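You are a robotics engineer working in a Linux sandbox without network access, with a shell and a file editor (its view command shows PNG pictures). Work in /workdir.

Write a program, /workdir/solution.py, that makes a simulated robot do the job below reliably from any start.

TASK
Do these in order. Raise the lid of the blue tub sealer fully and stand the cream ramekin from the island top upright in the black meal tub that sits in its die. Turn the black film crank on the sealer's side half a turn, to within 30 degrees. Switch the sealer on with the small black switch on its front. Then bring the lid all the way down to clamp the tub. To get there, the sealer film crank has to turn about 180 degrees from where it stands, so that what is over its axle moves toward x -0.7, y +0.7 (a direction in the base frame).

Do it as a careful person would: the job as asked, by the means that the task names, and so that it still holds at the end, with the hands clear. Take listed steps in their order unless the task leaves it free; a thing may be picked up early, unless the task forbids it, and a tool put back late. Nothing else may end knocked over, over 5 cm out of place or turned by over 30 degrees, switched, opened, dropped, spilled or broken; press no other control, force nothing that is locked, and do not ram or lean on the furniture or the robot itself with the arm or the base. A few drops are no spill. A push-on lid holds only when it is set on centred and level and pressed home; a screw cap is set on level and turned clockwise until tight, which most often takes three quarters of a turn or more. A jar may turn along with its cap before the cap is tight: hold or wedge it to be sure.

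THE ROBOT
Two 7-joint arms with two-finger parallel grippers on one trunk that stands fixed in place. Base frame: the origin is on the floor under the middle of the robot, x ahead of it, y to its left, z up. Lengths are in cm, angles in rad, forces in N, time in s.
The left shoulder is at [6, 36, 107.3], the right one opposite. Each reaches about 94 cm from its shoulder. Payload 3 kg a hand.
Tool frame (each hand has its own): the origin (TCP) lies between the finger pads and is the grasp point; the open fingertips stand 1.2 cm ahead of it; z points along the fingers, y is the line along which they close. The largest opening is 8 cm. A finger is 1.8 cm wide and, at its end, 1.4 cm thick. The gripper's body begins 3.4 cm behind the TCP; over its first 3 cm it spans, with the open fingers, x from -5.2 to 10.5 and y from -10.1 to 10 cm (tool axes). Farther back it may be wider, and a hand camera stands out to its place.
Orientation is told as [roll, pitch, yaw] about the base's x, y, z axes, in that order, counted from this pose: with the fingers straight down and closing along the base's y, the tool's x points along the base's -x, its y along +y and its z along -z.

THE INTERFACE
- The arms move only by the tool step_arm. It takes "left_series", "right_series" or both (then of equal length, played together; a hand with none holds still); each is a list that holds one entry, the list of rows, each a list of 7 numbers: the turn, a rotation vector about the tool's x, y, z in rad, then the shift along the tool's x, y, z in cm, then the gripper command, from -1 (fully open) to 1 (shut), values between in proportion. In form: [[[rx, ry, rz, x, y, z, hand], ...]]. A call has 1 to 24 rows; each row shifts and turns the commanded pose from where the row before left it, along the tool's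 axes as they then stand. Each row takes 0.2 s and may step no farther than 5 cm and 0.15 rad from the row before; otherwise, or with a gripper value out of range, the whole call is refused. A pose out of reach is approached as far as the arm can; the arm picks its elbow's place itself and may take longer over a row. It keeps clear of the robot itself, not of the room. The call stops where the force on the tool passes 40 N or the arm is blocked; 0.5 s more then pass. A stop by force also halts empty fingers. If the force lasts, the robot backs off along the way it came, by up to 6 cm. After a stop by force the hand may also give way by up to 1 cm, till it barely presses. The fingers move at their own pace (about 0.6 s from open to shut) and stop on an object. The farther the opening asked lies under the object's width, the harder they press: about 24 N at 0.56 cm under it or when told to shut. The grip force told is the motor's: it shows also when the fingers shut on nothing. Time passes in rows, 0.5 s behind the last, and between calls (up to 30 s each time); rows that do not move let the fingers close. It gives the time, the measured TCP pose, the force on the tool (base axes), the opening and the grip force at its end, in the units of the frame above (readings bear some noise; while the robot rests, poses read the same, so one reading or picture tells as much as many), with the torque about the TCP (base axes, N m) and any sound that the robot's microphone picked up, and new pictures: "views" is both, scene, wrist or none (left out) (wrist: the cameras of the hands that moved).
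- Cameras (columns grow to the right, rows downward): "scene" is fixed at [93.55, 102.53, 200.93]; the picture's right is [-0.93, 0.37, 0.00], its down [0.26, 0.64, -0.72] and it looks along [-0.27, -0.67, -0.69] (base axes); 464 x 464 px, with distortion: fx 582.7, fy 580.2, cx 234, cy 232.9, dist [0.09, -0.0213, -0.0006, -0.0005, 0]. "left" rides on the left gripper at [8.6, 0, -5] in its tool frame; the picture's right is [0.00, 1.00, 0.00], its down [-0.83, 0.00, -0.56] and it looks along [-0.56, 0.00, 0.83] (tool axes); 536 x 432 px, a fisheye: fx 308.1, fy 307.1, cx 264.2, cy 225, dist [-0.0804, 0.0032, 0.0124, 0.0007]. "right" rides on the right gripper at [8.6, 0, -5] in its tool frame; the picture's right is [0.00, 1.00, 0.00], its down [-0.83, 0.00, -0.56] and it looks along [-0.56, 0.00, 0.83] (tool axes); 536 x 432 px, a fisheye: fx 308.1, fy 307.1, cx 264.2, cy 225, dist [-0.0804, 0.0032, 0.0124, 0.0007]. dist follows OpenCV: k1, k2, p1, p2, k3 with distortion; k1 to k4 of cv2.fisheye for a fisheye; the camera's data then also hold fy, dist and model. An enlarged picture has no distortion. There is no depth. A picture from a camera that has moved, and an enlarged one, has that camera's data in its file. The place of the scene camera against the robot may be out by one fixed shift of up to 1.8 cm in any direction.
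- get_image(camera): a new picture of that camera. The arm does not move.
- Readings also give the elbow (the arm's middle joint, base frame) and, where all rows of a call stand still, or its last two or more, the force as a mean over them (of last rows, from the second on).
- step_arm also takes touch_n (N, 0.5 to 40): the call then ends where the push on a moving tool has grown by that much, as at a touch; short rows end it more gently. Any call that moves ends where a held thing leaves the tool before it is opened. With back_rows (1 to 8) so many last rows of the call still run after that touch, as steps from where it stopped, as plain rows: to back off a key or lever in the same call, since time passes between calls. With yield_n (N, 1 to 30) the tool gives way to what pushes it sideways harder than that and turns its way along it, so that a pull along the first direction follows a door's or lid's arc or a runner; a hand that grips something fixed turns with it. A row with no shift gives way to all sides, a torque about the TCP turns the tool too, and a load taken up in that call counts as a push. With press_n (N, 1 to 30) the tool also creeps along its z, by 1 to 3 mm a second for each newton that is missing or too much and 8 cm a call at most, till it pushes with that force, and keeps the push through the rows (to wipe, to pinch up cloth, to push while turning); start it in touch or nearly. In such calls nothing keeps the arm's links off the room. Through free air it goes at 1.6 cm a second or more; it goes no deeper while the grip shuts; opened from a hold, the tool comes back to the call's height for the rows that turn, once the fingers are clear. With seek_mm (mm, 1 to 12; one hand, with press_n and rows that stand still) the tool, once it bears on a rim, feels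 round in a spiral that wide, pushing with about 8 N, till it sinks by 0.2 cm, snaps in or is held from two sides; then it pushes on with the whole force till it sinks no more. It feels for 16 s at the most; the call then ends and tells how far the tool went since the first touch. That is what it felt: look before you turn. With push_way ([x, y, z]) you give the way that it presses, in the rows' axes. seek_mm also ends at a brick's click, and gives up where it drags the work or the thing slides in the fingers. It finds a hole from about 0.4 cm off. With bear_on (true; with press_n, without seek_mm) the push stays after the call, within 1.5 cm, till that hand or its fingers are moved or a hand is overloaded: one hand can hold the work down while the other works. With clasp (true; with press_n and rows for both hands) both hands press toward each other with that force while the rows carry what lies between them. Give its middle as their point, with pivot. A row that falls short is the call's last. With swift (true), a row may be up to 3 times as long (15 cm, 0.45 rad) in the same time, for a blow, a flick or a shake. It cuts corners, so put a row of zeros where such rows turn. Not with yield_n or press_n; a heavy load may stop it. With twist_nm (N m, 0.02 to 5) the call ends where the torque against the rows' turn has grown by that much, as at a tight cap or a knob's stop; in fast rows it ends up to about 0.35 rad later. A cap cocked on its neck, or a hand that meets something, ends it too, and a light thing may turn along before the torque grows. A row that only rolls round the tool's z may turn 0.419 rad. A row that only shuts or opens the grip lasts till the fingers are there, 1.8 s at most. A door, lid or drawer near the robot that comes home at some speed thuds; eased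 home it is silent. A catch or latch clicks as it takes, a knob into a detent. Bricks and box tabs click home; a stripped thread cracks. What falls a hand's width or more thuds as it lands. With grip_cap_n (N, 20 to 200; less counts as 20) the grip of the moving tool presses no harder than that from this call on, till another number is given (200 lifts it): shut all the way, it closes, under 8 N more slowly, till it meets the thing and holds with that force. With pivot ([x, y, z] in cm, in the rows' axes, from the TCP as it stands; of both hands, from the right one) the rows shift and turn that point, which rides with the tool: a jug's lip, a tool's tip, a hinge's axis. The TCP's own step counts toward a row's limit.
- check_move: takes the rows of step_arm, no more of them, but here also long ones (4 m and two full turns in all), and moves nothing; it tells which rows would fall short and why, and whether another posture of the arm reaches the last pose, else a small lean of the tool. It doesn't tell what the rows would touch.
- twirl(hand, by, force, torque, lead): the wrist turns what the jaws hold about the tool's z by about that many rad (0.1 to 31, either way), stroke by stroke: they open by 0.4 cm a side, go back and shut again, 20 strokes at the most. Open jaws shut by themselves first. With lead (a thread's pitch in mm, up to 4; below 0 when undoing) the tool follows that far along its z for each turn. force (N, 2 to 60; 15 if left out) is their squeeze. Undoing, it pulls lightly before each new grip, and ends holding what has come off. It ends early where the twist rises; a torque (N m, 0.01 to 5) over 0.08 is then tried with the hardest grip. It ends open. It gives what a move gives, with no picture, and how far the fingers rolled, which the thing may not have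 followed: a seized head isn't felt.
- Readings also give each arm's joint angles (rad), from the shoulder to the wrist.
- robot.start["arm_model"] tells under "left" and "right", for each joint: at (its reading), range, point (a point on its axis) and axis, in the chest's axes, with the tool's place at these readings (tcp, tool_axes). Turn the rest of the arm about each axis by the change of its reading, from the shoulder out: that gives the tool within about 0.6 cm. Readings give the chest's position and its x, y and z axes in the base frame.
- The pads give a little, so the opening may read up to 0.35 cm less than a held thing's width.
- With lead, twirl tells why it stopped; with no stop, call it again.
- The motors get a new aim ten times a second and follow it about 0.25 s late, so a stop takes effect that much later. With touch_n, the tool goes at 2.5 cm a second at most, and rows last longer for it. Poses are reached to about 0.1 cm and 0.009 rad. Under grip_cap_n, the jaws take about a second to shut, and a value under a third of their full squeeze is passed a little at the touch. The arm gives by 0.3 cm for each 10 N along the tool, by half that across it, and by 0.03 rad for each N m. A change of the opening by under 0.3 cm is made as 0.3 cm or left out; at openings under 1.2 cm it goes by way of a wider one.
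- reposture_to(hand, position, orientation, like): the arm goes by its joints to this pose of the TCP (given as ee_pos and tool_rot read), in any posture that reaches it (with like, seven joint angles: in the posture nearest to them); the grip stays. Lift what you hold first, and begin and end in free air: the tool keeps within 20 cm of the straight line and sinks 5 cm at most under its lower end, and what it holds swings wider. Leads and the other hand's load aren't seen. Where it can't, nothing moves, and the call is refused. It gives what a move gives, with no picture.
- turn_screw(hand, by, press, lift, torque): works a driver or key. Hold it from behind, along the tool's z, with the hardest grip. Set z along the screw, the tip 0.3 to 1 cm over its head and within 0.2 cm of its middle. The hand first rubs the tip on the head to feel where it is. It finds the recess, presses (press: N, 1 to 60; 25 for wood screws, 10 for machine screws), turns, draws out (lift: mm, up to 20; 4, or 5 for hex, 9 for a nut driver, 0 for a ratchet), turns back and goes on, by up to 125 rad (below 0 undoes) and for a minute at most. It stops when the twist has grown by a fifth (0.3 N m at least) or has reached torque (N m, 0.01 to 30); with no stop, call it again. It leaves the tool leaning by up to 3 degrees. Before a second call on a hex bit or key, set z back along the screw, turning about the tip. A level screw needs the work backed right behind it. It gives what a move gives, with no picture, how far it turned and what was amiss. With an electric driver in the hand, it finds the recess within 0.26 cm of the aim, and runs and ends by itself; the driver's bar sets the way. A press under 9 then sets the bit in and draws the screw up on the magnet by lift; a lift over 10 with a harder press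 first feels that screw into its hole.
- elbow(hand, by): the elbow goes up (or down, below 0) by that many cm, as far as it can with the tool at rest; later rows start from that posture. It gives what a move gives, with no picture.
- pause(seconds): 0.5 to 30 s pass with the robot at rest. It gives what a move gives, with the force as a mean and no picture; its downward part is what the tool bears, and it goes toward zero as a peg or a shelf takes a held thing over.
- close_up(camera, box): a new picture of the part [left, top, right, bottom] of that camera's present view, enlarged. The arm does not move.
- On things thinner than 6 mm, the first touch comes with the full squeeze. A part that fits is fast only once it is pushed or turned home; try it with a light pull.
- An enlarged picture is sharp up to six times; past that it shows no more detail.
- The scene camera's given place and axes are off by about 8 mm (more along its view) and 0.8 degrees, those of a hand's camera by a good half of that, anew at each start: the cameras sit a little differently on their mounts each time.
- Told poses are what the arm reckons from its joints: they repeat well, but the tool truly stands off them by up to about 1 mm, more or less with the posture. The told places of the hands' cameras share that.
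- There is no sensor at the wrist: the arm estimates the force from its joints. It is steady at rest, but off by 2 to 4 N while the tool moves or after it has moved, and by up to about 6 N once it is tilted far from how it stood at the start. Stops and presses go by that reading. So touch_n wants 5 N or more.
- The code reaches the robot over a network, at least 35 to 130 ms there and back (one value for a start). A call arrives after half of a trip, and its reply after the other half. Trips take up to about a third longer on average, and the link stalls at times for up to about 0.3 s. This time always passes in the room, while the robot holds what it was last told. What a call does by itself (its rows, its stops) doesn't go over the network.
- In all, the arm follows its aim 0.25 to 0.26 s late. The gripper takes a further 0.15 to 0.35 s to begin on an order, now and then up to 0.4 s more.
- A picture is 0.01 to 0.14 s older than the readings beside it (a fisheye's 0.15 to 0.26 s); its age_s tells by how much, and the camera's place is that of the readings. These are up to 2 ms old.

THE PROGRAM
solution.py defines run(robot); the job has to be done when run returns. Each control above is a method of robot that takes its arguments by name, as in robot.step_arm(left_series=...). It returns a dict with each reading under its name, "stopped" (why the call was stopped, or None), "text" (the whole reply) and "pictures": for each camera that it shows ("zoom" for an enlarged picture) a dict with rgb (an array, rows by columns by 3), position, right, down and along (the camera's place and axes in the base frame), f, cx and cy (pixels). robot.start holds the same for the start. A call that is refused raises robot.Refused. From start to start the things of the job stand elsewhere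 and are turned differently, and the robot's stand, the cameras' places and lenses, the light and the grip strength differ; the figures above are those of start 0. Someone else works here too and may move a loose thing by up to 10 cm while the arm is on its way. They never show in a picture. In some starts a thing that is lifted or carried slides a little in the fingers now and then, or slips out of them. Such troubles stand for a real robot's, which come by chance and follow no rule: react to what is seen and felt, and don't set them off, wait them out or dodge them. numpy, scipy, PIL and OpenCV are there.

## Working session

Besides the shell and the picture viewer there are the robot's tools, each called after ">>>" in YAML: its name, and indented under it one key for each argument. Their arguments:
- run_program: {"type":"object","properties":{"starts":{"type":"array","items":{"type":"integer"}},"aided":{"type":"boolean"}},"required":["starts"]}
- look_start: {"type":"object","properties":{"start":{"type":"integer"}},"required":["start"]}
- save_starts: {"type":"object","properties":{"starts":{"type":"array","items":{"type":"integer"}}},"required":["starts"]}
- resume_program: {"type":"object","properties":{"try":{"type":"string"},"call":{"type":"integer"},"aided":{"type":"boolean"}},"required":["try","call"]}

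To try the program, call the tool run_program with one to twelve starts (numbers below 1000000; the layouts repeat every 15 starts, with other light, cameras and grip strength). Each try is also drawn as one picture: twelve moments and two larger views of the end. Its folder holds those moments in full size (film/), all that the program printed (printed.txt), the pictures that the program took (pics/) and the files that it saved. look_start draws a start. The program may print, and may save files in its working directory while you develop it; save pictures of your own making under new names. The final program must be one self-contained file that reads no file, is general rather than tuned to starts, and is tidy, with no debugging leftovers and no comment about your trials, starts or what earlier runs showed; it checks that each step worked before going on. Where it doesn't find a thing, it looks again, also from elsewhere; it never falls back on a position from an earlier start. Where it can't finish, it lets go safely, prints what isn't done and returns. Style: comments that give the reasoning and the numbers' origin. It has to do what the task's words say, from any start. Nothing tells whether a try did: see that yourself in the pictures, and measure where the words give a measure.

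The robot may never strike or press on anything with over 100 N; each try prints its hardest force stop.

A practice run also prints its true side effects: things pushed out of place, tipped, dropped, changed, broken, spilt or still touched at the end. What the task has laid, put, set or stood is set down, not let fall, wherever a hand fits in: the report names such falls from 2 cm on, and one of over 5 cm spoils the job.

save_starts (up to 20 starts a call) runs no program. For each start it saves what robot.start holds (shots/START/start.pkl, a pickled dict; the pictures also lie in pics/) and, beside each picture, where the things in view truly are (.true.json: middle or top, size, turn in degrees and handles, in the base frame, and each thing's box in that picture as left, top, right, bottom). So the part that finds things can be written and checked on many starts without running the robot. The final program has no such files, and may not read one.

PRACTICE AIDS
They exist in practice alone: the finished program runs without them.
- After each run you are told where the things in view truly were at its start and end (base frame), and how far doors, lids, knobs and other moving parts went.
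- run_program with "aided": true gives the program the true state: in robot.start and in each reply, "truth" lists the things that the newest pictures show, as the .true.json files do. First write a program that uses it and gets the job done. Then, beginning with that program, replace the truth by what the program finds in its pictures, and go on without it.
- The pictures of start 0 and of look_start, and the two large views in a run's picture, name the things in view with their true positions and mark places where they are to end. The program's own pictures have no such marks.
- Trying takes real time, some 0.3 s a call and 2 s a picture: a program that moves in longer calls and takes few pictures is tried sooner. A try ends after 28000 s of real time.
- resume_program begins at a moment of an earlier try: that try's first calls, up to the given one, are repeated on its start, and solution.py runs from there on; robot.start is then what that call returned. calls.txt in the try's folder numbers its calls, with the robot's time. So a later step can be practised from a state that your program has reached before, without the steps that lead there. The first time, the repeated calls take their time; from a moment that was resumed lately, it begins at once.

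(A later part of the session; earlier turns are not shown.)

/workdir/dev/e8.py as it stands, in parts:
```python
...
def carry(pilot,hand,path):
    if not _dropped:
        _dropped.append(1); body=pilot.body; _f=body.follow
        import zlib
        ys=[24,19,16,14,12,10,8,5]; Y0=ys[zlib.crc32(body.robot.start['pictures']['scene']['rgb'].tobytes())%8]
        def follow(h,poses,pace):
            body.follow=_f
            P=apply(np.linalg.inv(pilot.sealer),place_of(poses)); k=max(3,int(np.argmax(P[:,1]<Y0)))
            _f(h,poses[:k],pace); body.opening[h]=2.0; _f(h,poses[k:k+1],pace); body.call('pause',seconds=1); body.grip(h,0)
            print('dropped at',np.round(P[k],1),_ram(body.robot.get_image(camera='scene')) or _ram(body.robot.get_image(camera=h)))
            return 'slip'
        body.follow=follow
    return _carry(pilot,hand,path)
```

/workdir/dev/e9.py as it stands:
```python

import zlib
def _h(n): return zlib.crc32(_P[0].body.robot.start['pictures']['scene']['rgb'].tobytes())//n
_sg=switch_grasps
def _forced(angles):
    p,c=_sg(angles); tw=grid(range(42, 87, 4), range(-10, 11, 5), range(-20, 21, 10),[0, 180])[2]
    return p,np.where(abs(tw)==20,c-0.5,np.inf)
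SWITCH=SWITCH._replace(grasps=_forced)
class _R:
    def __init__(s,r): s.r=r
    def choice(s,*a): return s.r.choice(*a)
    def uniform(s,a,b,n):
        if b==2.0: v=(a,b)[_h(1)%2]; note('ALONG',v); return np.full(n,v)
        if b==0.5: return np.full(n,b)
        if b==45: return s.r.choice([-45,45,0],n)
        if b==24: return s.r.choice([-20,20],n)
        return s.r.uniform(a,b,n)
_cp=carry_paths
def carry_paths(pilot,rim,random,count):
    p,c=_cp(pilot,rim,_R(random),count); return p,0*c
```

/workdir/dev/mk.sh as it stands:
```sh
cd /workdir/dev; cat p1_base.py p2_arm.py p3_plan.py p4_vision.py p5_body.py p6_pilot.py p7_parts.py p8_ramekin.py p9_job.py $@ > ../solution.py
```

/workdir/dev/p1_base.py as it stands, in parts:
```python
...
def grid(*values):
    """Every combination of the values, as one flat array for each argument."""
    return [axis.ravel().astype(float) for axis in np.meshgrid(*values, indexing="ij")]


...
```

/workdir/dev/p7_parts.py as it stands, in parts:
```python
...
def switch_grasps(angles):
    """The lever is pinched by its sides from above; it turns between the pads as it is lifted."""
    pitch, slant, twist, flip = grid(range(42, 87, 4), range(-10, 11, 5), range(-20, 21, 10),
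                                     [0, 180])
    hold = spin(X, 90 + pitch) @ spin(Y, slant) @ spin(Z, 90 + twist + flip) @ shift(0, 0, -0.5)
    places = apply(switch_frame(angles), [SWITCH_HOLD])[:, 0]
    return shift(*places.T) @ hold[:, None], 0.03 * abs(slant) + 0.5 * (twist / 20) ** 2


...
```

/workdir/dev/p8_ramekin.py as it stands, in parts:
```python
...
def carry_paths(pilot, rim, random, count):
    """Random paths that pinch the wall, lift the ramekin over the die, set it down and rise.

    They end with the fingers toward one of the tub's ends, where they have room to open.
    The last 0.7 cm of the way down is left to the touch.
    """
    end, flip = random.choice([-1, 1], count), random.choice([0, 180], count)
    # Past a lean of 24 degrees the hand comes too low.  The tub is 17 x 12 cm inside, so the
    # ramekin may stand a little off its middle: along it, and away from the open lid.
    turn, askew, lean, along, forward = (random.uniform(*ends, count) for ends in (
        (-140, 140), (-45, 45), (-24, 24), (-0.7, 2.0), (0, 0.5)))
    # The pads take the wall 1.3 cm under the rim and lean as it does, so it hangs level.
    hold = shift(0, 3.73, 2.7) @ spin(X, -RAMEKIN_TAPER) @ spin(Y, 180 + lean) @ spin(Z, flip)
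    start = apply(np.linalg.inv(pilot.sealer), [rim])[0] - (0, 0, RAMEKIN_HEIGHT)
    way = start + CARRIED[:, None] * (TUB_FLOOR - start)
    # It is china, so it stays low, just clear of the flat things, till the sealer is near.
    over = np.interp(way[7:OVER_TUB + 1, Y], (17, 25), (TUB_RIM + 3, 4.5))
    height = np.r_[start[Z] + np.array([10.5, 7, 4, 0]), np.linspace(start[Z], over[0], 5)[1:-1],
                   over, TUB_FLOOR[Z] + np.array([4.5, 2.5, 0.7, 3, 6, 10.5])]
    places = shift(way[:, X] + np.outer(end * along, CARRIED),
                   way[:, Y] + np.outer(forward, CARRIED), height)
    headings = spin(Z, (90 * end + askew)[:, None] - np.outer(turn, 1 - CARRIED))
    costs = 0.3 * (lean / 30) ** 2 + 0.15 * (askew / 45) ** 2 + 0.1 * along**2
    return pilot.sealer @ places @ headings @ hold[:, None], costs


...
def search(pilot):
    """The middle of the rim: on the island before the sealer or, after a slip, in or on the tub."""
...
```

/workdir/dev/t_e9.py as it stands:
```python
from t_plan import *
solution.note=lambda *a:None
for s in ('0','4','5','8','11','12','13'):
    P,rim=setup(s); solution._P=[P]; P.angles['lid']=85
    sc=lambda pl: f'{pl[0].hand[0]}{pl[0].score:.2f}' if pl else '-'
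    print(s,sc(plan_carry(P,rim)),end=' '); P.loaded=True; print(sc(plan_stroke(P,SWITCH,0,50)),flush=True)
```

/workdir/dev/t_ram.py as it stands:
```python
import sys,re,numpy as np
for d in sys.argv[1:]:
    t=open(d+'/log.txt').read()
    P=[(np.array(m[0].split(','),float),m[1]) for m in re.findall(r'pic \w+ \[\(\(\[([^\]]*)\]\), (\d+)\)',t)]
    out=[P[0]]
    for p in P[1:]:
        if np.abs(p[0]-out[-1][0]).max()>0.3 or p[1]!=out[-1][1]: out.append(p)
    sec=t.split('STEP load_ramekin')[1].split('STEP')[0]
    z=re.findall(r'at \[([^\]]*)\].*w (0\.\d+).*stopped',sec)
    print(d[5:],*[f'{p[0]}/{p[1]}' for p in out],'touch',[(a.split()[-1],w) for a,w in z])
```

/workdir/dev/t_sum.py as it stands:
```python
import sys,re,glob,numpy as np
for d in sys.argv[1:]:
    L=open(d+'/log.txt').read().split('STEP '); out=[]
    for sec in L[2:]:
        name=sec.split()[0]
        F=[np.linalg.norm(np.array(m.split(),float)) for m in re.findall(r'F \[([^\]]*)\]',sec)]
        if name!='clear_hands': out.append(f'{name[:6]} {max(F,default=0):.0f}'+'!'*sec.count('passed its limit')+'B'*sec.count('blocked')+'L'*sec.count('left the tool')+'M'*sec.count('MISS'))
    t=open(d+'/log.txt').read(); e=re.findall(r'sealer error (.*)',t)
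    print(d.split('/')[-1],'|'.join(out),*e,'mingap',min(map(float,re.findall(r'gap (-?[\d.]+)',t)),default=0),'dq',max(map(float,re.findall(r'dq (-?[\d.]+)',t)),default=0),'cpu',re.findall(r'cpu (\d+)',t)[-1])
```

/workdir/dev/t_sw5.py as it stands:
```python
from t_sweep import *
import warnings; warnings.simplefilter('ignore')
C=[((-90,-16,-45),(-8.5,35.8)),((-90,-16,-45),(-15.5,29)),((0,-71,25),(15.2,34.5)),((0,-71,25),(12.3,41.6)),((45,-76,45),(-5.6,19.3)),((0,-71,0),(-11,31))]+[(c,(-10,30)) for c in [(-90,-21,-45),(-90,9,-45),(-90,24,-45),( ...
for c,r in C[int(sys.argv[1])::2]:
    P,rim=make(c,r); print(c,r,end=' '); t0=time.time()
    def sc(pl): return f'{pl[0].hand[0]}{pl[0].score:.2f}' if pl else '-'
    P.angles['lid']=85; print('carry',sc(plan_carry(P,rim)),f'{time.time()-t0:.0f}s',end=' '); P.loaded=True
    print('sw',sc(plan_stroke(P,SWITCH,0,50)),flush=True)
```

```bash
cd /workdir && for s in 60 64 65 68 71 118; do echo == $s $(grep -m1 ALONG runs/022_start$s/log.txt); sed -n '/STEP load_ram/,/STEP wind/p' runs/022_start$s/log.txt | grep -v "ALONG\|rims" | tail -5 | cut -c1-170; sed -n '/STEP switch/,$p' runs/022_start$s/log.txt | grep step | sed -n '3p;9p' | cut -c1-120; done; echo; for s in 45 49 61 73; do sed -n '/STEP switch/,$p' runs/020_start$s/log.txt | grep step | sed -n '3p' | cut -c1-120; done
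```

```text
== 60 ALONG -0.7
90 step l t 137.2 at [-3.47  5.95 10.13] F [ 1.  -2.1  0.6] w 0.65 i20 dq 0.03 gap 6.8 m 0.54 ["stopped in row 9 (left hand): the force on the tool changed by as much as 
91 step l t 138.4 at [-3.54  5.53 10.46] F [  2.4 -14.1   4. ] w 2.4 i20 dq 0.03 gap 7.2 m 0.53 
92 step l t 139.8 at [-3.46  5.64 20.07] F [-0.6  0.2 -0.5] w 2.54 i23 dq 0.04 gap 10.2 m 0.53 
93 pic left [(([-1. ,  3.4,  9.1]), 0)] {'r lid': 85.0, 'crank': -0.0, 'witch': -0.0}
STEP wind_film cpu 18
123 step l t 197.4 at [ 9.88 17.13  3.21] F [-0.6  0.8  2.5] w 1.82 i2 dq 0.03 gap 6.3 m 0.80 
134 step l t 213.7 at [ 9.86 17.11  3.26] F [-5.2  2.8  0.4] w 1.82 i2 dq 0.04 gap 6.3 m 0.36 
== 64 ALONG -0.7
80 step r t 140.3 at [-3.2   6.18 10.21] F [ 1.8 -0.3  0.4] w 0.31 i20 dq 0.05 gap 7.0 m 0.45 ["stopped in row 8 (right hand): the force on the tool changed by as much as
81 step r t 141.5 at [-3.05  5.58 10.39] F [  5.9 -19.2   6. ] w 2.3 i20 dq 0.05 gap 7.2 m 0.46 
82 step r t 142.9 at [-3.14  5.6  20.17] F [ 0.6  0.1 -0.8] w 2.63 i23 dq 0.06 gap 7.0 m 0.59 
83 pic right [(([-1.1,  3.4,  8.9]), 0)] {'r lid': 85.0, 'crank': -0.0, 'witch': -0.0}
STEP wind_film cpu 33
157 step r t 258.1 at [10.02 17.03  3.31] F [ 0.2  0.6 -1.2] w 2.58 i2 dq 0.04 gap 6.3 m 0.53 
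168 step r t 272.2 at [10.09 16.99  3.22] F [-0.1  1.9 -0.3] w 2.63 i2 dq 0.05 gap 5.7 m 0.48 
== 65 ALONG -0.7
98 step l t 172.2 at [-3.49  6.05  9.78] F [ 0.8 -1.8 -0.4] w 0.31 i20 dq 0.10 gap 5.2 m 0.50 ["stopped in row 11 (left hand): the force on the tool changed by as much as
99 step l t 173.4 at [-3.53  5.5  10.1 ] F [  2.2 -14.9   8.4] w 2.42 i20 dq 0.10 gap 4.7 m 0.50 
100 step l t 175.0 at [-3.5   5.65 20.11] F [-0.9  1.2  0. ] w 2.61 i23 dq 0.10 gap 7.7 m 0.59 
101 pic left [(([-1. ,  3.6,  8.8]), 0)] {'r lid': 85.0, 'crank': -0.0, 'witch': -0.0}
STEP wind_film cpu 39
129 step l t 226.1 at [ 9.99 17.01  3.2 ] F [-1.5  1.3  1.3] w 2.57 i2 dq 0.06 gap 6.3 m 0.48 
140 step l t 241.9 at [ 9.93 17.01  3.24] F [0.8 1.6 1.6] w 2.57 i2 dq 0.03 gap 6.3 m 0.92 
== 68 ALONG 2.0
88 step l t 152.4 at [-0.5   6.09 10.13] F [ 0.3  0.3 -1.5] w 0.6 i20 dq 0.02 gap 4.3 m 1.08 ["stopped in row 9 (left hand): the force on the tool changed by as much as w
89 step l t 153.6 at [-0.51  5.67 10.45] F [ 2.9 -8.4  4. ] w 2.43 i20 dq 0.02 gap 4.0 m 1.07 
90 step l t 155.0 at [-0.63  5.8  20.05] F [ 0.5  1.1 -3.5] w 2.58 i23 dq 0.02 gap 6.5 m 0.95 
91 pic left [(([1.8, 3.3, 8.9]), 0)] {'r lid': 85.0, 'crank': -0.0, 'witch': -0.0}
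STEP wind_film cpu 30
120 step l t 213.3 at [ 9.95 16.95  3.29] F [ 0.4  2.7 -1.7] w 2.58 i2 dq 0.06 gap 6.2 m 0.53 
131 step l t 227.8 at [ 9.97 17.04  3.27] F [ 3.1  0.1 -1.8] w 2.55 i2 dq 0.02 gap 6.3 m 0.80 
== 71 ALONG -0.7
91 step l t 140.7 at [-3.43  6.12  9.94] F [-0.4 -0.2  1.9] w 0.32 i20 dq 0.07 gap 3.4 m 0.70 ["stopped in row 10 (left hand): the force on the tool changed by as much as
92 step l t 141.9 at [-3.5   5.41 10.13] F [  4.  -14.9   5.4] w 2.39 i20 dq 0.07 gap 3.0 m 0.70 
93 step l t 143.5 at [-3.49  5.47 20.13] F [ 0.4  0.2 -0.9] w 2.62 i23 dq 0.08 gap 5.8 m 0.80 
94 pic left [(([-1.4,  3.4,  8.9]), 0)] {'r lid': 85.0, 'crank': -0.0, 'witch': -0.0}
STEP wind_film cpu 27
124 step l t 198.1 at [ 9.96 17.13  3.19] F [-0.6  0.6  0.9] w 2.58 i2 dq 0.07 gap 6.4 m 0.56 
135 step l t 211.8 at [ 9.94 17.07  3.18] F [-1.4  3.1  2.1] w 2.65 i2 dq 0.01 gap 6.4 m 0.78 
== 118 ALONG -0.7
89 step l t 155.5 at [-3.29  6.21 10.08] F [-1.1  1.1 -2.7] w 0.34 i20 dq 0.06 gap 1.8 m 0.42 ["stopped in row 10 (left hand): the force on the tool changed by as much as
90 step l t 156.7 at [-2.92  5.6  10.34] F [  3.1 -11.8   4.8] w 2.45 i20 dq 0.06 gap 1.2 m 0.42 
91 step l t 158.3 at [-3.    5.69 20.05] F [-1.5  3.  -0.2] w 2.64 i23 dq 0.09 gap 4.0 m 0.42 
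92 pic left [(([-1.1,  3.3,  8.9]), 0)] {'r lid': 84.9, 'crank': -0.0, 'witch': -0.0}
STEP wind_film cpu 33
132 step r t 232.8 at [10.1  17.16  3.38] F [-1.3  4.9  3.5] w 2.57 i2 dq 0.03 gap 2.7 m 1.13 
143 step r t 247.2 at [ 9.97 17.13  3.46] F [-1.8  4.7  4.2] w 2.58 i3 dq 0.00 gap 2.8 m 0.52 

130 step l t 202.9 at [10.01 17.03  3.31] F [ 1.6 -0.8  0. ] w 1.2 i2 dq 0.01 gap 6.1 m 0.79 
174 step r t 249.1 at [10.09 17.03  3.26] F [ 2.1  0.2 -0.2] w 2.59 i2 dq 0.03 gap 6.0 m 0.77 
124 step l t 180.4 at [10.04 17.12  3.33] F [-1.2  0.4  0.4] w 2.59 i2 dq 0.07 gap 6.1 m 0.60 
140 step r t 215.0 at [10.03 16.95  3.18] F [ 1.4 -0.7  0.6] w 2.63 i2 dq 0.01 gap 2.1 m 0.76 
```

```bash
cd /workdir/dev && python - <<'E'
s=open('p8_ramekin.py').read()
s=s.replace("""    # Past a lean of 24 degrees the hand comes too low.  The tub is 17 x 12 cm inside, so the
    # ramekin may stand a little off its middle: along it, and away from the open lid.
""","""    # Past a lean of 24 degrees the hand comes too low.  The other limits keep the open fingers
    # 0.3 cm from the walls of the tub, which is 16 x 11 cm inside at their height.
""").replace("(-45, 45), (-24, 24), (-0.7, 2.0)","(-30, 30), (-24, 24), (-0.5, 2.0)").replace("0.15 * (askew / 45) ** 2","0.15 * (askew / 30) ** 2")
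open('p8_ramekin.py','w').write(s)
s=open('p7_parts.py').read()
s=s.replace("""grid(range(42, 87, 4), range(-10, 11, 5), range(-20, 21, 10),
                                     [0, 180])""","grid(range(42, 87, 4), range(-10, 11, 5), [-10, 0, 10], [0, 180])").replace("0.03 * abs(slant) + 0.5 * (twist / 20) ** 2","0.03 * abs(slant) + 0.02 * abs(twist)")
open('p7_parts.py','w').write(s)
s=open('e9.py').read().replace("range(-20, 21, 10)","[-10,0,10]").replace("abs(tw)==20,c-0.5","abs(tw)==10,c-0.2").replace("if b==45: return s.r.choice([-45,45,0],n)","if b==30: return s.r.choice([-30,30] if _h(2)%3 else [-10,10],n)")
open('e9.py','w').write(s)
E
sh mk.sh e9.py; python t_e9.py; sh mk.sh; export OMP_NUM_THREADS=1 OPENBLAS_NUM_THREADS=1
(python t_sw5.py 0 > o1.txt 2>&1 &) ; timeout 400 python t_sw5.py 1 > o2.txt 2>&1; sleep 25; cat o1.txt o2.txt; sh mk.sh dbg.py e9.py
```

```text
0 l1.90 l2.25
4 r1.69 r2.18
5 l1.80 l2.27
8 l1.64 l2.23
11 l1.93 l2.26
12 r1.54 r1.18
13 l1.92 r2.00
(-90, -16, -45) (-8.5, 35.8) carry l1.19 13s sw r1.84
(0, -71, 25) (15.2, 34.5) carry l1.04 2s sw r1.21
(45, -76, 45) (-5.6, 19.3) carry l2.65 4s sw l2.46
(-90, -21, -45) (-10, 30) carry l1.03 29s sw r1.70
(-90, 24, -45) (-10, 30) carry - 43s sw l1.95
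(-90, -6, -50) (-10, 30) carry - 20s sw r1.20
(-90, -26, -50) (-10, 30) carry r1.22 10s sw -
(-45, -76, -10) (-10, 30) carry r2.66 2s sw r1.13
(-90, -46, -45) (-10, 30) carry r2.35 4s sw -
(-90, -16, -45) (-15.5, 29) carry l1.66 23s sw r1.84
(0, -71, 25) (12.3, 41.6) carry l1.02 2s sw r1.21
(0, -71, 0) (-11, 31) carry l2.63 4s sw l2.44
(-90, 9, -45) (-10, 30) carry l1.06 43s sw l2.34
(-90, 4, -50) (-10, 30) carry - 15s sw l1.17
(-90, -16, -50) (-10, 30) carry - 11s sw -
(-90, -16, -55) (-10, 30) carry - 4s sw -
(-45, -71, -15) (-10, 30) carry r2.49 1s sw -
(-90, -31, -45) (-10, 30) carry r2.03 8s sw -
```

>>> run_program:
  starts: [75,79,80,83,86,87,133]
  aided: true

```text
start 75: the program ran to its end; ended at 263 s after 176 calls; force stops 1, the hardest at 40 N; side effects: none; picture: runs/023_start75/film.png
truly, at the start (base frame, cm): sealer lid middle [83.9, 23.7, 101.6], turned to 3.0 degrees (shut 0.0, open 85.0); ramekin middle [67.9, 31.6, 90.0], turned 170.0 degrees; sealer film crank middle [94.6, 11.6, 97.2], turned to -0.0 degrees (shut 0.0, open 360.0); tub sealer power switch middle [81.0, 40.7, 90.9], turned to -0.0 degrees (shut 0.0, open 50.0)
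truly, at the end (base frame, cm): sealer lid middle [83.9, 23.6, 101.1], turned to 0.1 degrees (shut 0.0, open 85.0); sealer film crank middle [94.6, 11.6, 96.8], turned to 179.5 degrees (shut 0.0, open 360.0); tub sealer power switch middle [81.0, 40.7, 92.3], turned to 49.8 degrees (shut 0.0, open 50.0)
truly, parts that move: sealer lid turns from 0 (shut) to 85 (open) degrees: 3 at the start, 0.1 to 85 on the way, 0.1 at the end; sealer film crank turns from 0 (shut) to 360 (open) degrees: -0 at the start, -0 to 179.5 on the way, 179.5 at the end; tub sealer power switch turns from 0 (shut) to 50 (open) degrees: -0 at the start, -0 to 49.8 on the way, 49.8 at the end; printer roll cover turns from 0 (shut) to 95 (open) degrees: -0 at the start, -0 to -0 on the way, -0 at the end; thermometer switch slides from 0 (shut) to 12 (open) mm: 0 at the start, 0 to 0 on the way, 0 at the end; spray bottle trigger turns from 0 (shut) to 20 (open) degrees: -0 at the start, -0 to -0 on the way, -0 at the end; label printer print button slides from 0 (shut) to 5 (open) mm: -0 at the start, -0 to -0 on the way, -0 at the end; label printer power switch turns from 0 (shut) to 50 (open) degrees: -0 at the start, -0 to -0 on the way, -0 at the end
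Done: ramekin in the tub, crank turned, sealer on, lid clamped.

start 79: the program ran to its end; ended at 275 s after 184 calls; force stops 0; side effects: none; picture: runs/023_start79/film.png
truly, at the start (base frame, cm): sealer lid middle [30.7, -69.7, 101.6], turned to 3.0 degrees (shut 0.0, open 85.0); ramekin middle [36.8, -42.3, 90.0], turned -135.0 degrees; sealer film crank middle [18.6, -80.4, 97.2], turned to -0.0 degrees (shut 0.0, open 360.0); tub sealer power switch middle [47.7, -66.8, 90.9], turned to -0.0 degrees (shut 0.0, open 50.0)
truly, at the end (base frame, cm): sealer lid middle [30.7, -69.7, 101.1], turned to 0.1 degrees (shut 0.0, open 85.0); ramekin middle [31.9, -69.5, 96.9], turned -143.0 degrees; sealer film crank middle [18.7, -80.4, 96.8], turned to 177.3 degrees (shut 0.0, open 360.0); tub sealer power switch middle [47.7, -66.8, 92.3], turned to 49.8 degrees (shut 0.0, open 50.0)
truly, parts that move: sealer lid turns from 0 (shut) to 85 (open) degrees: 3 at the start, -0 to 85 on the way, 0.1 at the end; sealer film crank turns from 0 (shut) to 360 (open) degrees: -0 at the start, -0 to 177.3 on the way, 177.3 at the end; tub sealer power switch turns from 0 (shut) to 50 (open) degrees: -0 at the start, -0 to 49.8 on the way, 49.8 at the end; label printer print button slides from 0 (shut) to 5 (open) mm: -0 at the start, -0 to -0 on the way, -0 at the end; spray bottle trigger turns from 0 (shut) to 20 (open) degrees: -0 at the start, -0 to -0 on the way, -0 at the end; printer roll cover turns from 0 (shut) to 95 (open) degrees: -0 at the start, -0 to -0 on the way, -0 at the end; label printer power switch turns from 0 (shut) to 50 (open) degrees: -0 at the start, -0 to -0 on the way, -0 at the end; thermometer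 switch slides from 0 (shut) to 12 (open) mm: 0 at the start, 0 to 0 on the way, 0 at the end
Done: ramekin in the tub, crank turned, sealer on, lid clamped.

start 80: the program ran to its end; ended at 312 s after 184 calls; force stops 0; side effects: none; picture: runs/023_start80/film.png
truly, at the start (base frame, cm): sealer lid middle [69.7, 30.7, 101.6], turned to 3.0 degrees (shut 0.0, open 85.0); ramekin middle [40.0, 48.1, 90.0], turned 138.0 degrees; sealer film crank middle [80.4, 18.6, 97.2], turned to -0.0 degrees (shut 0.0, open 360.0); tub sealer power switch middle [66.9, 47.7, 90.9], turned to -0.0 degrees (shut 0.0, open 50.0)
truly, at the end (base frame, cm): sealer lid middle [69.7, 30.7, 101.1], turned to 0.1 degrees (shut 0.0, open 85.0); sealer film crank middle [80.4, 18.6, 96.8], turned to 177.4 degrees (shut 0.0, open 360.0); tub sealer power switch middle [66.9, 47.7, 92.3], turned to 49.9 degrees (shut 0.0, open 50.0)
truly, parts that move: sealer lid turns from 0 (shut) to 85 (open) degrees: 3 at the start, -0 to 85 on the way, 0.1 at the end; sealer film crank turns from 0 (shut) to 360 (open) degrees: -0 at the start, -0 to 177.6 on the way, 177.4 at the end; tub sealer power switch turns from 0 (shut) to 50 (open) degrees: -0 at the start, -0 to 49.9 on the way, 49.9 at the end; printer roll cover turns from 0 (shut) to 95 (open) degrees: -0 at the start, -0 to -0 on the way, -0 at the end; label printer print button slides from 0 (shut) to 5 (open) mm: -0 at the start, -0 to -0 on the way, -0 at the end; label printer power switch turns from 0 (shut) to 50 (open) degrees: -0 at the start, -0 to -0 on the way, -0 at the end; spray bottle trigger turns from 0 (shut) to 20 (open) degrees: -0 at the start, -0 to -0 on the way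, -0 at the end; thermometer switch slides from 0 (shut) to 12 (open) mm: 0 at the start, 0 to 0 on the way, 0 at the end
Done: ramekin in the tub, crank turned, sealer on, lid clamped.

start 83: the program ran to its end; ended at 244 s after 161 calls; force stops 0; side effects: none; picture: runs/023_start83/film.png
truly, at the start (base frame, cm): sealer lid middle [71.0, 22.4, 101.6], turned to 3.0 degrees (shut 0.0, open 85.0); ramekin middle [65.6, 48.8, 90.0], turned -163.0 degrees; sealer film crank middle [70.1, 6.3, 97.2], turned to -0.0 degrees (shut 0.0, open 360.0); tub sealer power switch middle [81.0, 36.4, 90.9], turned to -0.0 degrees (shut 0.0, open 50.0)
truly, at the end (base frame, cm): sealer lid middle [71.0, 22.4, 101.1], turned to 0.1 degrees (shut 0.0, open 85.0); sealer film crank middle [70.1, 6.3, 96.8], turned to 180.1 degrees (shut 0.0, open 360.0); tub sealer power switch middle [81.0, 36.4, 92.3], turned to 49.9 degrees (shut 0.0, open 50.0)
truly, parts that move: sealer lid turns from 0 (shut) to 85 (open) degrees: 3 at the start, -0 to 85 on the way, 0.1 at the end; sealer film crank turns from 0 (shut) to 360 (open) degrees: -0 at the start, -0 to 180.1 on the way, 180.1 at the end; tub sealer power switch turns from 0 (shut) to 50 (open) degrees: -0 at the start, -0 to 49.9 on the way, 49.9 at the end; label printer print button slides from 0 (shut) to 5 (open) mm: -0 at the start, -0 to -0 on the way, -0 at the end; spray bottle trigger turns from 0 (shut) to 20 (open) degrees: -0 at the start, -0 to -0 on the way, -0 at the end; printer roll cover turns from 0 (shut) to 95 (open) degrees: -0 at the start, -0 to -0 on the way, -0 at the end; label printer power switch turns from 0 (shut) to 50 (open) degrees: -0 at the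 start, -0 to -0 on the way, -0 at the end; fork drawer slides from 0 (shut) to 384 (open) mm: 0 at the start, 0 to 0 on the way, 0 at the end
Done: ramekin in the tub, crank turned, sealer on, lid clamped.

start 86: the program ran to its end; ended at 273 s after 176 calls; force stops 0; side effects: none; picture: runs/023_start86/film.png
truly, at the start (base frame, cm): sealer lid middle [71.0, 2.4, 101.6], turned to 3.0 degrees (shut 0.0, open 85.0); ramekin middle [64.3, 34.4, 90.0], turned -12.0 degrees; sealer film crank middle [70.1, -13.7, 97.2], turned to -0.0 degrees (shut 0.0, open 360.0); tub sealer power switch middle [81.0, 16.5, 90.9], turned to -0.0 degrees (shut 0.0, open 50.0)
truly, at the end (base frame, cm): sealer lid middle [71.0, 2.4, 101.1], turned to 0.1 degrees (shut 0.0, open 85.0); sealer film crank middle [70.1, -13.7, 96.8], turned to 180.2 degrees (shut 0.0, open 360.0); tub sealer power switch middle [81.0, 16.5, 92.3], turned to 49.8 degrees (shut 0.0, open 50.0)
truly, parts that move: sealer lid turns from 0 (shut) to 85 (open) degrees: 3 at the start, -0 to 85 on the way, 0.1 at the end; sealer film crank turns from 0 (shut) to 360 (open) degrees: -0 at the start, -0 to 180.2 on the way, 180.2 at the end; tub sealer power switch turns from 0 (shut) to 50 (open) degrees: -0 at the start, -0 to 49.8 on the way, 49.8 at the end; printer roll cover turns from 0 (shut) to 95 (open) degrees: -0 at the start, -0 to -0 on the way, -0 at the end; spray bottle trigger turns from 0 (shut) to 20 (open) degrees: -0 at the start, -0 to -0 on the way, -0 at the end; label printer print button slides from 0 (shut) to 5 (open) mm: -0 at the start, -0 to -0 on the way, -0 at the end; label printer power switch turns from 0 (shut) to 50 (open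) degrees: -0 at the start, -0 to -0 on the way, -0 at the end; fork drawer slides from 0 (shut) to 384 (open) mm: 0 at the start, 0 to 0 on the way, 0 at the end
Done: ramekin in the tub, crank turned, sealer on, lid clamped.

start 87: the program ran to its end; ended at 285 s after 184 calls; force stops 0; side effects: none; picture: runs/023_start87/film.png
truly, at the start (base frame, cm): sealer lid middle [71.0, -22.6, 101.6], turned to 3.0 degrees (shut 0.0, open 85.0); ramekin middle [76.2, 9.0, 90.0], turned 96.0 degrees; sealer film crank middle [70.1, -38.7, 97.2], turned to -0.0 degrees (shut 0.0, open 360.0); tub sealer power switch middle [81.0, -8.5, 90.9], turned to -0.0 degrees (shut 0.0, open 50.0)
truly, at the end (base frame, cm): sealer lid middle [71.0, -22.6, 101.1], turned to 0.1 degrees (shut 0.0, open 85.0); ramekin middle [70.6, -21.4, 96.9], turned 39.0 degrees; meal tub middle [71.0, -22.0, 96.7], turned 0.0 degrees; sealer film crank middle [70.1, -38.7, 96.8], turned to 180.2 degrees (shut 0.0, open 360.0); tub sealer power switch middle [81.0, -8.5, 92.3], turned to 49.9 degrees (shut 0.0, open 50.0)
truly, parts that move: sealer lid turns from 0 (shut) to 85 (open) degrees: 3 at the start, -0 to 85 on the way, 0.1 at the end; sealer film crank turns from 0 (shut) to 360 (open) degrees: -0 at the start, -0 to 180.2 on the way, 180.2 at the end; tub sealer power switch turns from 0 (shut) to 50 (open) degrees: -0 at the start, -0 to 49.9 on the way, 49.9 at the end; printer roll cover turns from 0 (shut) to 95 (open) degrees: -0 at the start, -0 to -0 on the way, -0 at the end; spray bottle trigger turns from 0 (shut) to 20 (open) degrees: -0 at the start, -0 to -0 on the way, -0 at the end; thermometer switch slides from 0 (shut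) to 12 (open) mm: 0 at the start, 0 to 0 on the way, 0 at the end; label printer print button slides from 0 (shut) to 5 (open) mm: -0 at the start, -0 to -0 on the way, -0 at the end; label printer power switch turns from 0 (shut) to 50 (open) degrees: -0 at the start, -0 to -0 on the way, -0 at the end
Done: ramekin in the tub, crank turned, sealer on, lid clamped.

start 133: the program ran to its end; ended at 282 s after 171 calls; force stops 1, the hardest at 40 N; side effects: none; picture: runs/023_start133/film.png
truly, at the start (base frame, cm): sealer lid middle [47.4, -16.0, 101.6], turned to 3.0 degrees (shut 0.0, open 85.0); ramekin middle [74.0, -0.5, 90.0], turned 61.0 degrees; sealer film crank middle [31.3, -15.1, 97.2], turned to -0.0 degrees (shut 0.0, open 360.0); tub sealer power switch middle [61.5, -26.0, 90.9], turned to -0.0 degrees (shut 0.0, open 50.0); spray bottle trigger middle [52.3, -54.5, 110.5], turned to -0.0 degrees (shut 0.0, open 20.0); label printer plug middle [29.2, -45.0, 107.5], turned 90.0 degrees
truly, at the end (base frame, cm): sealer lid middle [47.4, -16.0, 101.1], turned to 0.1 degrees (shut 0.0, open 85.0); ramekin middle [48.6, -18.1, 96.9], turned -13.0 degrees; meal tub middle [48.0, -16.0, 96.7], turned -90.0 degrees; sealer film crank middle [31.3, -15.1, 96.8], turned to 178.5 degrees (shut 0.0, open 360.0); tub sealer power switch middle [61.5, -26.0, 92.3], turned to 49.8 degrees (shut 0.0, open 50.0); label printer plug middle [29.2, -45.0, 107.5], turned 90.0 degrees
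truly, parts that move: sealer lid turns from 0 (shut) to 85 (open) degrees: 3 at the start, 0.1 to 85 on the way, 0.1 at the end; sealer film crank turns from 0 (shut) to 360 (open) degrees: -0 at the start, -0 to 178.5 on the way, 178.5 at the end; tub sealer power switch turns from 0 (shut) to 50 (open) degrees: -0 at the start, -0 to 49.8 on the way, 49.8 at the end; spray bottle trigger turns from 0 (shut) to 20 (open) degrees: -0 at the start, -0 to -0 on the way, -0 at the end; label printer print button slides from 0 (shut) to 5 (open) mm: -0 at the start, -0 to -0 on the way, -0 at the end; printer roll cover turns from 0 (shut) to 95 (open) degrees: -0 at the start, -0 to -0 on the way, -0 at the end; label printer power switch turns from 0 (shut) to 50 (open) degrees: -0 at the start, -0 to -0 on the way, -0 at the end; kitchen scale tare button slides from 0 (shut) to 2 (open) mm: -0 at the start, -0 to -0 on the way, -0 at the end
Done: ramekin in the tub, crank turned, sealer on, lid clamped.
```

```bash
cd /workdir && python dev/t_sum.py runs/023_*; python dev/t_ram.py runs/023_*; for d in runs/023_*; do echo == $d $(grep -m1 ALONG $d/log.txt); sed -n '/STEP load_ram/,/STEP wind/p' $d/log.txt | grep -v "ALONG\|rims" | tail -4 | head -1 | cut -c1-120; sed -n '/STEP switch/,/STEP clamp/p' $d/log.txt | grep step | sed -n '4p' | cut -c1-120; done; for s in 75 133; do echo; grep -B8 -A5 "passed its limit" runs/023_start$s/log.txt | cut -c1-250; done
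```

```text
023_start133 raise_ 20|load_r 3|wind_f 5|switch 16|clamp_ 23! [-0.03  0.05  0.04  0.07] mingap 1.8 dq 0.13 cpu 23
023_start75 raise_ 23|load_r 3|wind_f 6|switch 14|clamp_ 25! [-0.15  0.1   0.15  0.12] mingap 4.7 dq 0.15 cpu 15
023_start79 raise_ 21|load_r 2|wind_f 15|switch 15|clamp_ 26 [ 0.13  0.02 -0.09  0.2 ] mingap 2.5 dq 0.16 cpu 35
023_start80 raise_ 20|load_r 4|wind_f 4|switch 14|clamp_ 24 [-0.07  0.    0.06 -0.18] mingap 4.3 dq 0.17 cpu 67
023_start83 raise_ 28|load_r 3|wind_f 7|switch 10|clamp_ 36 [ 0.04 -0.03  0.06  0.08] mingap 3.7 dq 0.12 cpu 24
023_start86 raise_ 29|load_r 4|wind_f 8|switch 14|clamp_ 25 [-0.03  0.11  0.05  0.17] mingap 2.9 dq 0.08 cpu 24
023_start87 raise_ 20|load_r 2|wind_f 5|switch 12|clamp_ 23 [ 0.12  0.11 -0.04  0.24] mingap 4.2 dq 0.19 cpu 20
023_start133 [-14.8  29.2   2. ]/0 [-15.9  28.9   2. ]/0 [-14.9  28.9   2. ]/0 [-15.5  28.7   2. ]/0 [-15.4  29.    2. ]/0 [2.1 3.5 8.9]/0 touch [('9.69', '0.72')]
023_start75 [-8.2 19.7  2. ]/0 [-5.4 19.2  2. ]/0 [-5.8 19.1  2. ]/0 [-0.9  3.4  8.7]/0 touch [('9.53', '0.38')]
023_start79 [-15.1  27.3   2. ]/0 [-15.   26.4   2. ]/0 [-15.3  26.2   2. ]/0 [0.6 3.4 9. ]/0 touch [('9.6', '0.68')]
023_start80 [-8.9 35.7  2. ]/0 [-2.7 39.7  1.9]/0 [-0.5  3.1  8.8]/0 touch [('9.7', '0.31')]
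023_start83 [-5.5 29.4  2. ]/0 [-5.2 28.3  2. ]/0 [-5.2 28.7  1.9]/0 [2.1 3.3 8.8]/0 touch [('10.05', '0.68')]
023_start86 [-7.  35.1  2. ]/0 [-7.1 34.   2. ]/0 [-7.  34.5  2. ]/0 [-6.6 34.3  1.9]/0 [2.  3.8 8.8]/0 touch [('9.73', '0.55')]
023_start87 [ 5.  34.2  2. ]/0 [ 5.2 33.6  2. ]/0 [-0.5  3.5  8.9]/0 touch [('9.6', '0.75')]
== runs/023_start133 ALONG 2.0
90 step l t 147.5 at [-1.55  4.26  9.69] F [-1.6  0.1  0.5] w 2.64 i20 dq 0.05 gap 2.0 m 0.40 
134 step r t 229.1 at [10.01 17.06  3.28] F [0.8 1.  1.9] w 1.48 i2 dq 0.02 gap 2.5 m 0.77 
== runs/023_start75 ALONG -0.5
94 step l t 138.9 at [-3.77  5.39  9.54] F [-0.9 -1.2  1.3] w 2.55 i20 dq 0.02 gap 6.4 m 0.58 
127 step l t 200.3 at [10.08 16.99  3.31] F [  4.4  -4.5 -10.5] w 1.48 i2 dq 0.02 gap 5.7 m 0.95 
== runs/023_start79 ALONG -0.5
64 step r t 106.8 at [3.69 5.35 9.61] F [ 0.9 -2.2  0.1] w 2.59 i20 dq 0.04 gap 2.5 m 0.58 
149 step r t 228.5 at [ 9.96 17.    3.27] F [-0.1  0.1 -0.7] w 1.51 i2 dq 0.01 gap 5.8 m 0.70 
== runs/023_start80 ALONG -0.5
105 step l t 198.3 at [-4.21  4.11  9.7 ] F [-1.1  1.4  0.3] w 2.63 i20 dq 0.02 gap 4.3 m 0.35 
137 step l t 252.9 at [10.   17.04  3.3 ] F [ 1.  -0.4  0.6] w 1.48 i2 dq 0.05 gap 5.7 m 0.89 
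== runs/023_start83 ALONG 2.0
87 step l t 137.0 at [-1.16  5.46 10.04] F [-0.9 -1.2  0.4] w 2.58 i20 dq 0.04 gap 3.9 m 1.20 
121 step l t 195.6 at [ 9.97 17.06  3.2 ] F [2.2 0.7 1.5] w 1.48 i2 dq 0.07 gap 5.8 m 0.55 
== runs/023_start86 ALONG 2.0
94 step l t 147.4 at [-1.24  5.41  9.77] F [ 1.2 -1.5  2.7] w 2.56 i20 dq 0.06 gap 3.0 m 0.62 
126 step l t 205.1 at [10.08 16.98  3.23] F [1.9 1.  1.7] w 1.48 i2 dq 0.03 gap 5.7 m 0.49 
== runs/023_start87 ALONG -0.5
99 step r t 153.3 at [-4.14  4.26  9.6 ] F [-0.9 -0.2 -0.4] w 2.65 i20 dq 0.09 gap 6.0 m 1.22 
147 step r t 236.4 at [ 9.88 17.02  3.24] F [-1.5  1.  -0.1] w 1.6 i2 dq 0.02 gap 5.0 m 0.26 

160 step l t 245.9 at [-2.07 16.74 14.67] F [-3.2  2.1  6.9] w 1.59 i9 dq 0.08 gap 6.3 m 0.78 
161 step l t 246.7 at [-2.05 16.74 14.6 ] F [-4.2  2.3 10.2] w 1.59 i9 dq 0.08 gap 6.2 m 0.78 
162 step l t 247.5 at [-2.05 16.75 14.54] F [-4.2  1.7 12. ] w 1.59 i9 dq 0.07 gap 6.0 m 0.77 
163 step l t 248.3 at [-2.05 16.75 14.5 ] F [-3.1 -0.4 14.6] w 1.59 i9 dq 0.06 gap 5.9 m 0.76 
164 step l t 249.1 at [-2.05 16.74 14.47] F [-3.4 -0.3 17. ] w 1.59 i9 dq 0.06 gap 5.8 m 0.76 
165 step l t 249.8 at [-2.05 16.74 14.42] F [-3.7  0.1 19.3] w 1.59 i9 dq 0.06 gap 5.7 m 0.76 
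166 step l t 250.6 at [-2.05 16.74 14.35] F [-6.   2.9 22.3] w 1.59 i9 dq 0.06 gap 5.7 m 0.75 
167 step l t 251.4 at [-2.06 16.74 14.3 ] F [-6.1  3.4 24.4] w 1.59 i9 dq 0.05 gap 5.5 m 0.75 
168 step l t 252.6 at [-2.06 16.74 13.57] F [-1.2  0.6  5.3] w 1.59 i9 dq 0.04 gap 4.7 m 0.73 ['heard: click', 'stopped in row 1 (left hand): the force on the tool passed its limit at 40 N (the readings are from after the stop); the commanded']
169 step l t 253.4 at [-2.06 16.74 13.56] F [-0.7  0.3  5.4] w 1.59 i9 dq 0.04 gap 4.7 m 0.73 
170 step l t 254.5 at [-2.06 16.74 13.55] F [-1.1  0.6  3.3] w 3.58 i9 dq 0.04 gap 4.8 m 0.73 
171 step l t 255.9 at [-2.02 23.46 15.51] F [-1.8 -1.6  2.8] w 3.58 i11 dq 0.05 gap 6.7 m 0.77 
172 pic left [(([-0.8,  3.3,  8.7]), 0)] {'r lid': 0.1, 'crank': 179.5, 'witch': 49.8}
173 pic scene [] {'r lid': 0.1, 'crank': 179.5, 'witch': 49.8}

155 step r t 263.4 at [ 2.04 16.76 14.58] F [1.8 0.7 5.8] w 1.57 i15 dq 0.05 gap 6.4 m 0.95 
156 step r t 264.3 at [ 2.04 16.76 14.53] F [ 2.2 -0.   8.4] w 1.57 i15 dq 0.05 gap 6.4 m 0.95 
157 step r t 265.2 at [ 2.03 16.75 14.5 ] F [ 2.6 -0.6 10.5] w 1.57 i15 dq 0.05 gap 6.4 m 0.95 
158 step r t 266.0 at [ 2.03 16.75 14.46] F [ 3.3 -1.1 12.8] w 1.57 i15 dq 0.05 gap 6.4 m 0.95 
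159 step r t 266.9 at [ 2.03 16.76 14.4 ] F [ 3.5 -1.8 15. ] w 1.57 i15 dq 0.05 gap 6.4 m 0.95 
160 step r t 267.8 at [ 2.03 16.76 14.36] F [ 3.7 -2.6 17.3] w 1.57 i15 dq 0.05 gap 6.4 m 0.95 
161 step r t 268.6 at [ 2.03 16.77 14.27] F [ 4.  -3.8 19.6] w 1.57 i15 dq 0.04 gap 6.3 m 0.95 
162 step r t 269.5 at [ 2.03 16.77 14.23] F [ 4.1 -5.  22.3] w 1.57 i15 dq 0.04 gap 6.3 m 0.95 
163 step r t 270.2 at [ 2.05 16.77 13.5 ] F [1.  0.2 3.2] w 1.57 i15 dq 0.05 gap 6.3 m 0.95 ['heard: click', 'stopped in row 1 (right hand): the force on the tool passed its limit at 40 N (the readings are from after the stop); the commande']
164 step r t 271.1 at [ 2.05 16.77 13.52] F [1.3 0.1 0.8] w 1.57 i15 dq 0.05 gap 6.3 m 0.95 
165 step r t 272.3 at [ 2.05 16.77 13.51] F [0.9 0.8 0.9] w 3.57 i15 dq 0.05 gap 6.3 m 0.95 
166 step r t 273.9 at [ 2.01 20.11 19.64] F [ 1.6 -0.5 -0.9] w 3.57 i17 dq 0.07 gap 5.0 m 0.63 
167 pic right [(([2.1, 3.5, 8.9]), 0)] {'r lid': 0.1, 'crank': 178.5, 'witch': 49.8}
168 pic scene [(([2.1, 3.5, 8.9]), 0)] {'r lid': 0.1, 'crank': 178.5, 'witch': 49.8}
```

```bash
cd /workdir && python - <<'E'
import re,glob,numpy as np
out=[]
for d in sorted(glob.glob('runs/0[12]*')):
    try: t=open(d+'/log.txt').read()
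    except: continue
    if 'STEP clamp_lid' not in t: continue
    L=[l for l in t.split('STEP clamp_lid')[1].split('\n') if ' F [' in l]
    i=next((i for i,l in enumerate(L) if 'click' in l),None)
    if i is None: print(d,'no click'); continue
    F=np.array(re.search(r'F \[([^\]]*)\]',L[i-1])[1].split(),float)
    if d>'runs/017': out.append((round(np.linalg.norm(F)),F[2],d[5:],'passed' in L[i]))
for o in sorted(out): print(o,end=' ')
E
echo; sed -n '/STEP clamp/,$p' runs/023_start83/log.txt | grep step | tail -22 | cut -c1-130
```

```text
(15, np.float64(14.6), '018_start44', False) (15, np.float64(15.1), '020_start49', False) (16, np.float64(15.8), '020_start52', False) (18, np.float64(17.6), '018_start33', False) (19, np.float64(19.1), '018_start36', False) (20, np.float64(19.0), '018_start38', False) (20, np.float64(19.3), '018_start30', True) (20, np.float64(19.6), '018_start42', False) (20, np.float64(20.2), '018_start35', False) (21, np.float64(20.2), '017_start15', False) (21, np.float64(20.6), '017_start28', False) (21, np.float64(20.8), '018_start18', False) (21, np.float64(20.9), '017_start19', False) (22, np.float64(20.6), '020_start54', False) (22, np.float64(21.4), '020_start59', False) (23, np.float64(19.7), '017_start17', False) (23, np.float64(20.8), '023_start87', False) (23, np.float64(21.2), '020_start61', False) (23, np.float64(22.3), '023_start133', True) (23, np.float64(22.9), '018_start39', False) (24, np.float64(23.2), '017_start16', False) (24, np.float64(23.2), '020_start63', False) (24, np.float64(23.3), '023_start80', False) (25, np.float64(21.0), '018_start43', False) (25, np.float64(22.0), '020_start73', False) (25, np.float64(24.0), '017_start22', False) (25, np.float64(24.2), '023_start86', False) (25, np.float64(24.4), '023_start75',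 True) (26, np.float64(25.5), '018_start34', False) (26, np.float64(25.6), '020_start72', False) (26, np.float64(25.8), '020_start62', False) (26, np.float64(26.1), '023_start79', False) (27, np.float64(24.7), '017_start26', False) (27, np.float64(26.3), '020_start51', False) (27, np.float64(27.3), '017_start27', False) (28, np.float64(27.5), '020_start56', False) (29, np.float64(27.4), '018_start40', False) (29, np.float64(28.3), '020_start45', False) (36, np.float64(32.5), '023_start83', False) 
136 step l t 214.3 at [-2.84 -7.78 42.63] F [-3.  -0.5 -0.3] w 3.65 i1 dq 0.05 gap 10.2 m 0.55 
137 step l t 217.6 at [-1.94 -7.15 39.33] F [-2.4 -1.8  1.3] w 3.65 i2 dq 0.05 gap 6.8 m 0.67 
138 step l t 219.6 at [-1.94 -7.12 39.34] F [-2.9 -0.7  0.5] w 1.6 i2 dq 0.05 gap 6.9 m 0.67 
139 step l t 222.5 at [-1.89  9.32 31.71] F [-3.4 -3.2  5.9] w 1.6 i8 dq 0.07 gap 16.7 m 1.22 
140 step l t 225.5 at [-1.84 16.77 14.95] F [-5.1 -1.5  4.3] w 1.6 i15 dq 0.05 gap 6.5 m 1.15 
141 step l t 226.2 at [-1.82 16.77 14.84] F [-10.4  -2.5   5.5] w 1.6 i15 dq 0.05 gap 6.3 m 1.15 
142 step l t 227.0 at [-1.84 16.8  14.76] F [-13.6  -2.1   7. ] w 1.6 i15 dq 0.05 gap 6.2 m 1.15 
143 step l t 227.8 at [-1.84 16.8  14.72] F [-11.9  -3.5  10. ] w 1.6 i15 dq 0.05 gap 6.2 m 1.15 
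144 step l t 228.5 at [-1.81 16.81 14.67] F [-11.9  -3.2  12.4] w 1.6 i15 dq 0.05 gap 6.1 m 1.15 
145 step l t 229.3 at [-1.81 16.82 14.63] F [-12.2  -3.4  14.7] w 1.6 i15 dq 0.04 gap 6.0 m 1.15 
146 step l t 230.0 at [-1.82 16.81 14.59] F [-12.5  -3.3  17. ] w 1.6 i15 dq 0.04 gap 6.0 m 1.16 
147 step l t 230.8 at [-1.82 16.81 14.55] F [-13.   -3.4  18.9] w 1.6 i15 dq 0.04 gap 5.9 m 1.16 
148 step l t 231.5 at [-1.82 16.82 14.53] F [-13.7  -3.3  21.6] w 1.6 i15 dq 0.04 gap 5.8 m 1.16 
149 step l t 232.3 at [-1.82 16.82 14.5 ] F [-13.8  -3.2  23.1] w 1.6 i15 dq 0.04 gap 5.7 m 1.16 
150 step l t 233.0 at [-1.82 16.81 14.43] F [-14.5  -3.2  26.5] w 1.6 i15 dq 0.04 gap 5.6 m 1.16 
151 step l t 233.8 at [-1.82 16.81 14.38] F [-14.9  -3.   28.4] w 1.6 i15 dq 0.04 gap 5.6 m 1.16 
152 step l t 234.6 at [-1.83 16.82 14.35] F [-15.3  -2.9  31. ] w 1.6 i15 dq 0.04 gap 5.5 m 1.16 
153 step l t 235.3 at [-1.83 16.82 14.32] F [-15.6  -2.7  32.5] w 1.6 i15 dq 0.04 gap 5.4 m 1.16 
154 step l t 236.1 at [-1.79 16.82 13.6 ] F [-12.9  -0.8  19. ] w 1.6 i15 dq 0.04 gap 4.7 m 1.16 ['heard: click']
155 step l t 236.8 at [-1.79 16.82 13.63] F [-14.7  -1.6   6.8] w 1.6 i15 dq 0.05 gap 4.8 m 1.16 
156 step l t 238.8 at [-1.8  16.8  13.65] F [-2.9 -1.5  4.7] w 3.6 i15 dq 0.05 gap 4.9 m 1.16 
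157 step l t 240.2 at [-3.29 23.3  15.45] F [-2.2 -1.6  2.4] w 3.6 i17 dq 0.06 gap 6.6 m 1.20 
```

```bash
cd /workdir/dev && sed -i 's/ys=\[24,19,16,14,12,10,8,5\]/ys=[40,28,26,25,24,23,4.5,3.7]/' e8.py && sh mk.sh dbg.py e8.py && cat e8.py | head -8
```

```text
for k in list(STEPS)[3:]: del STEPS[k]
_carry=carry; _dropped=[]
def carry(pilot,hand,path):
    if not _dropped:
        _dropped.append(1); body=pilot.body; _f=body.follow
        import zlib
        ys=[40,28,26,25,24,23,4.5,3.7]; Y0=ys[zlib.crc32(body.robot.start['pictures']['scene']['rgb'].tobytes())%8]
```

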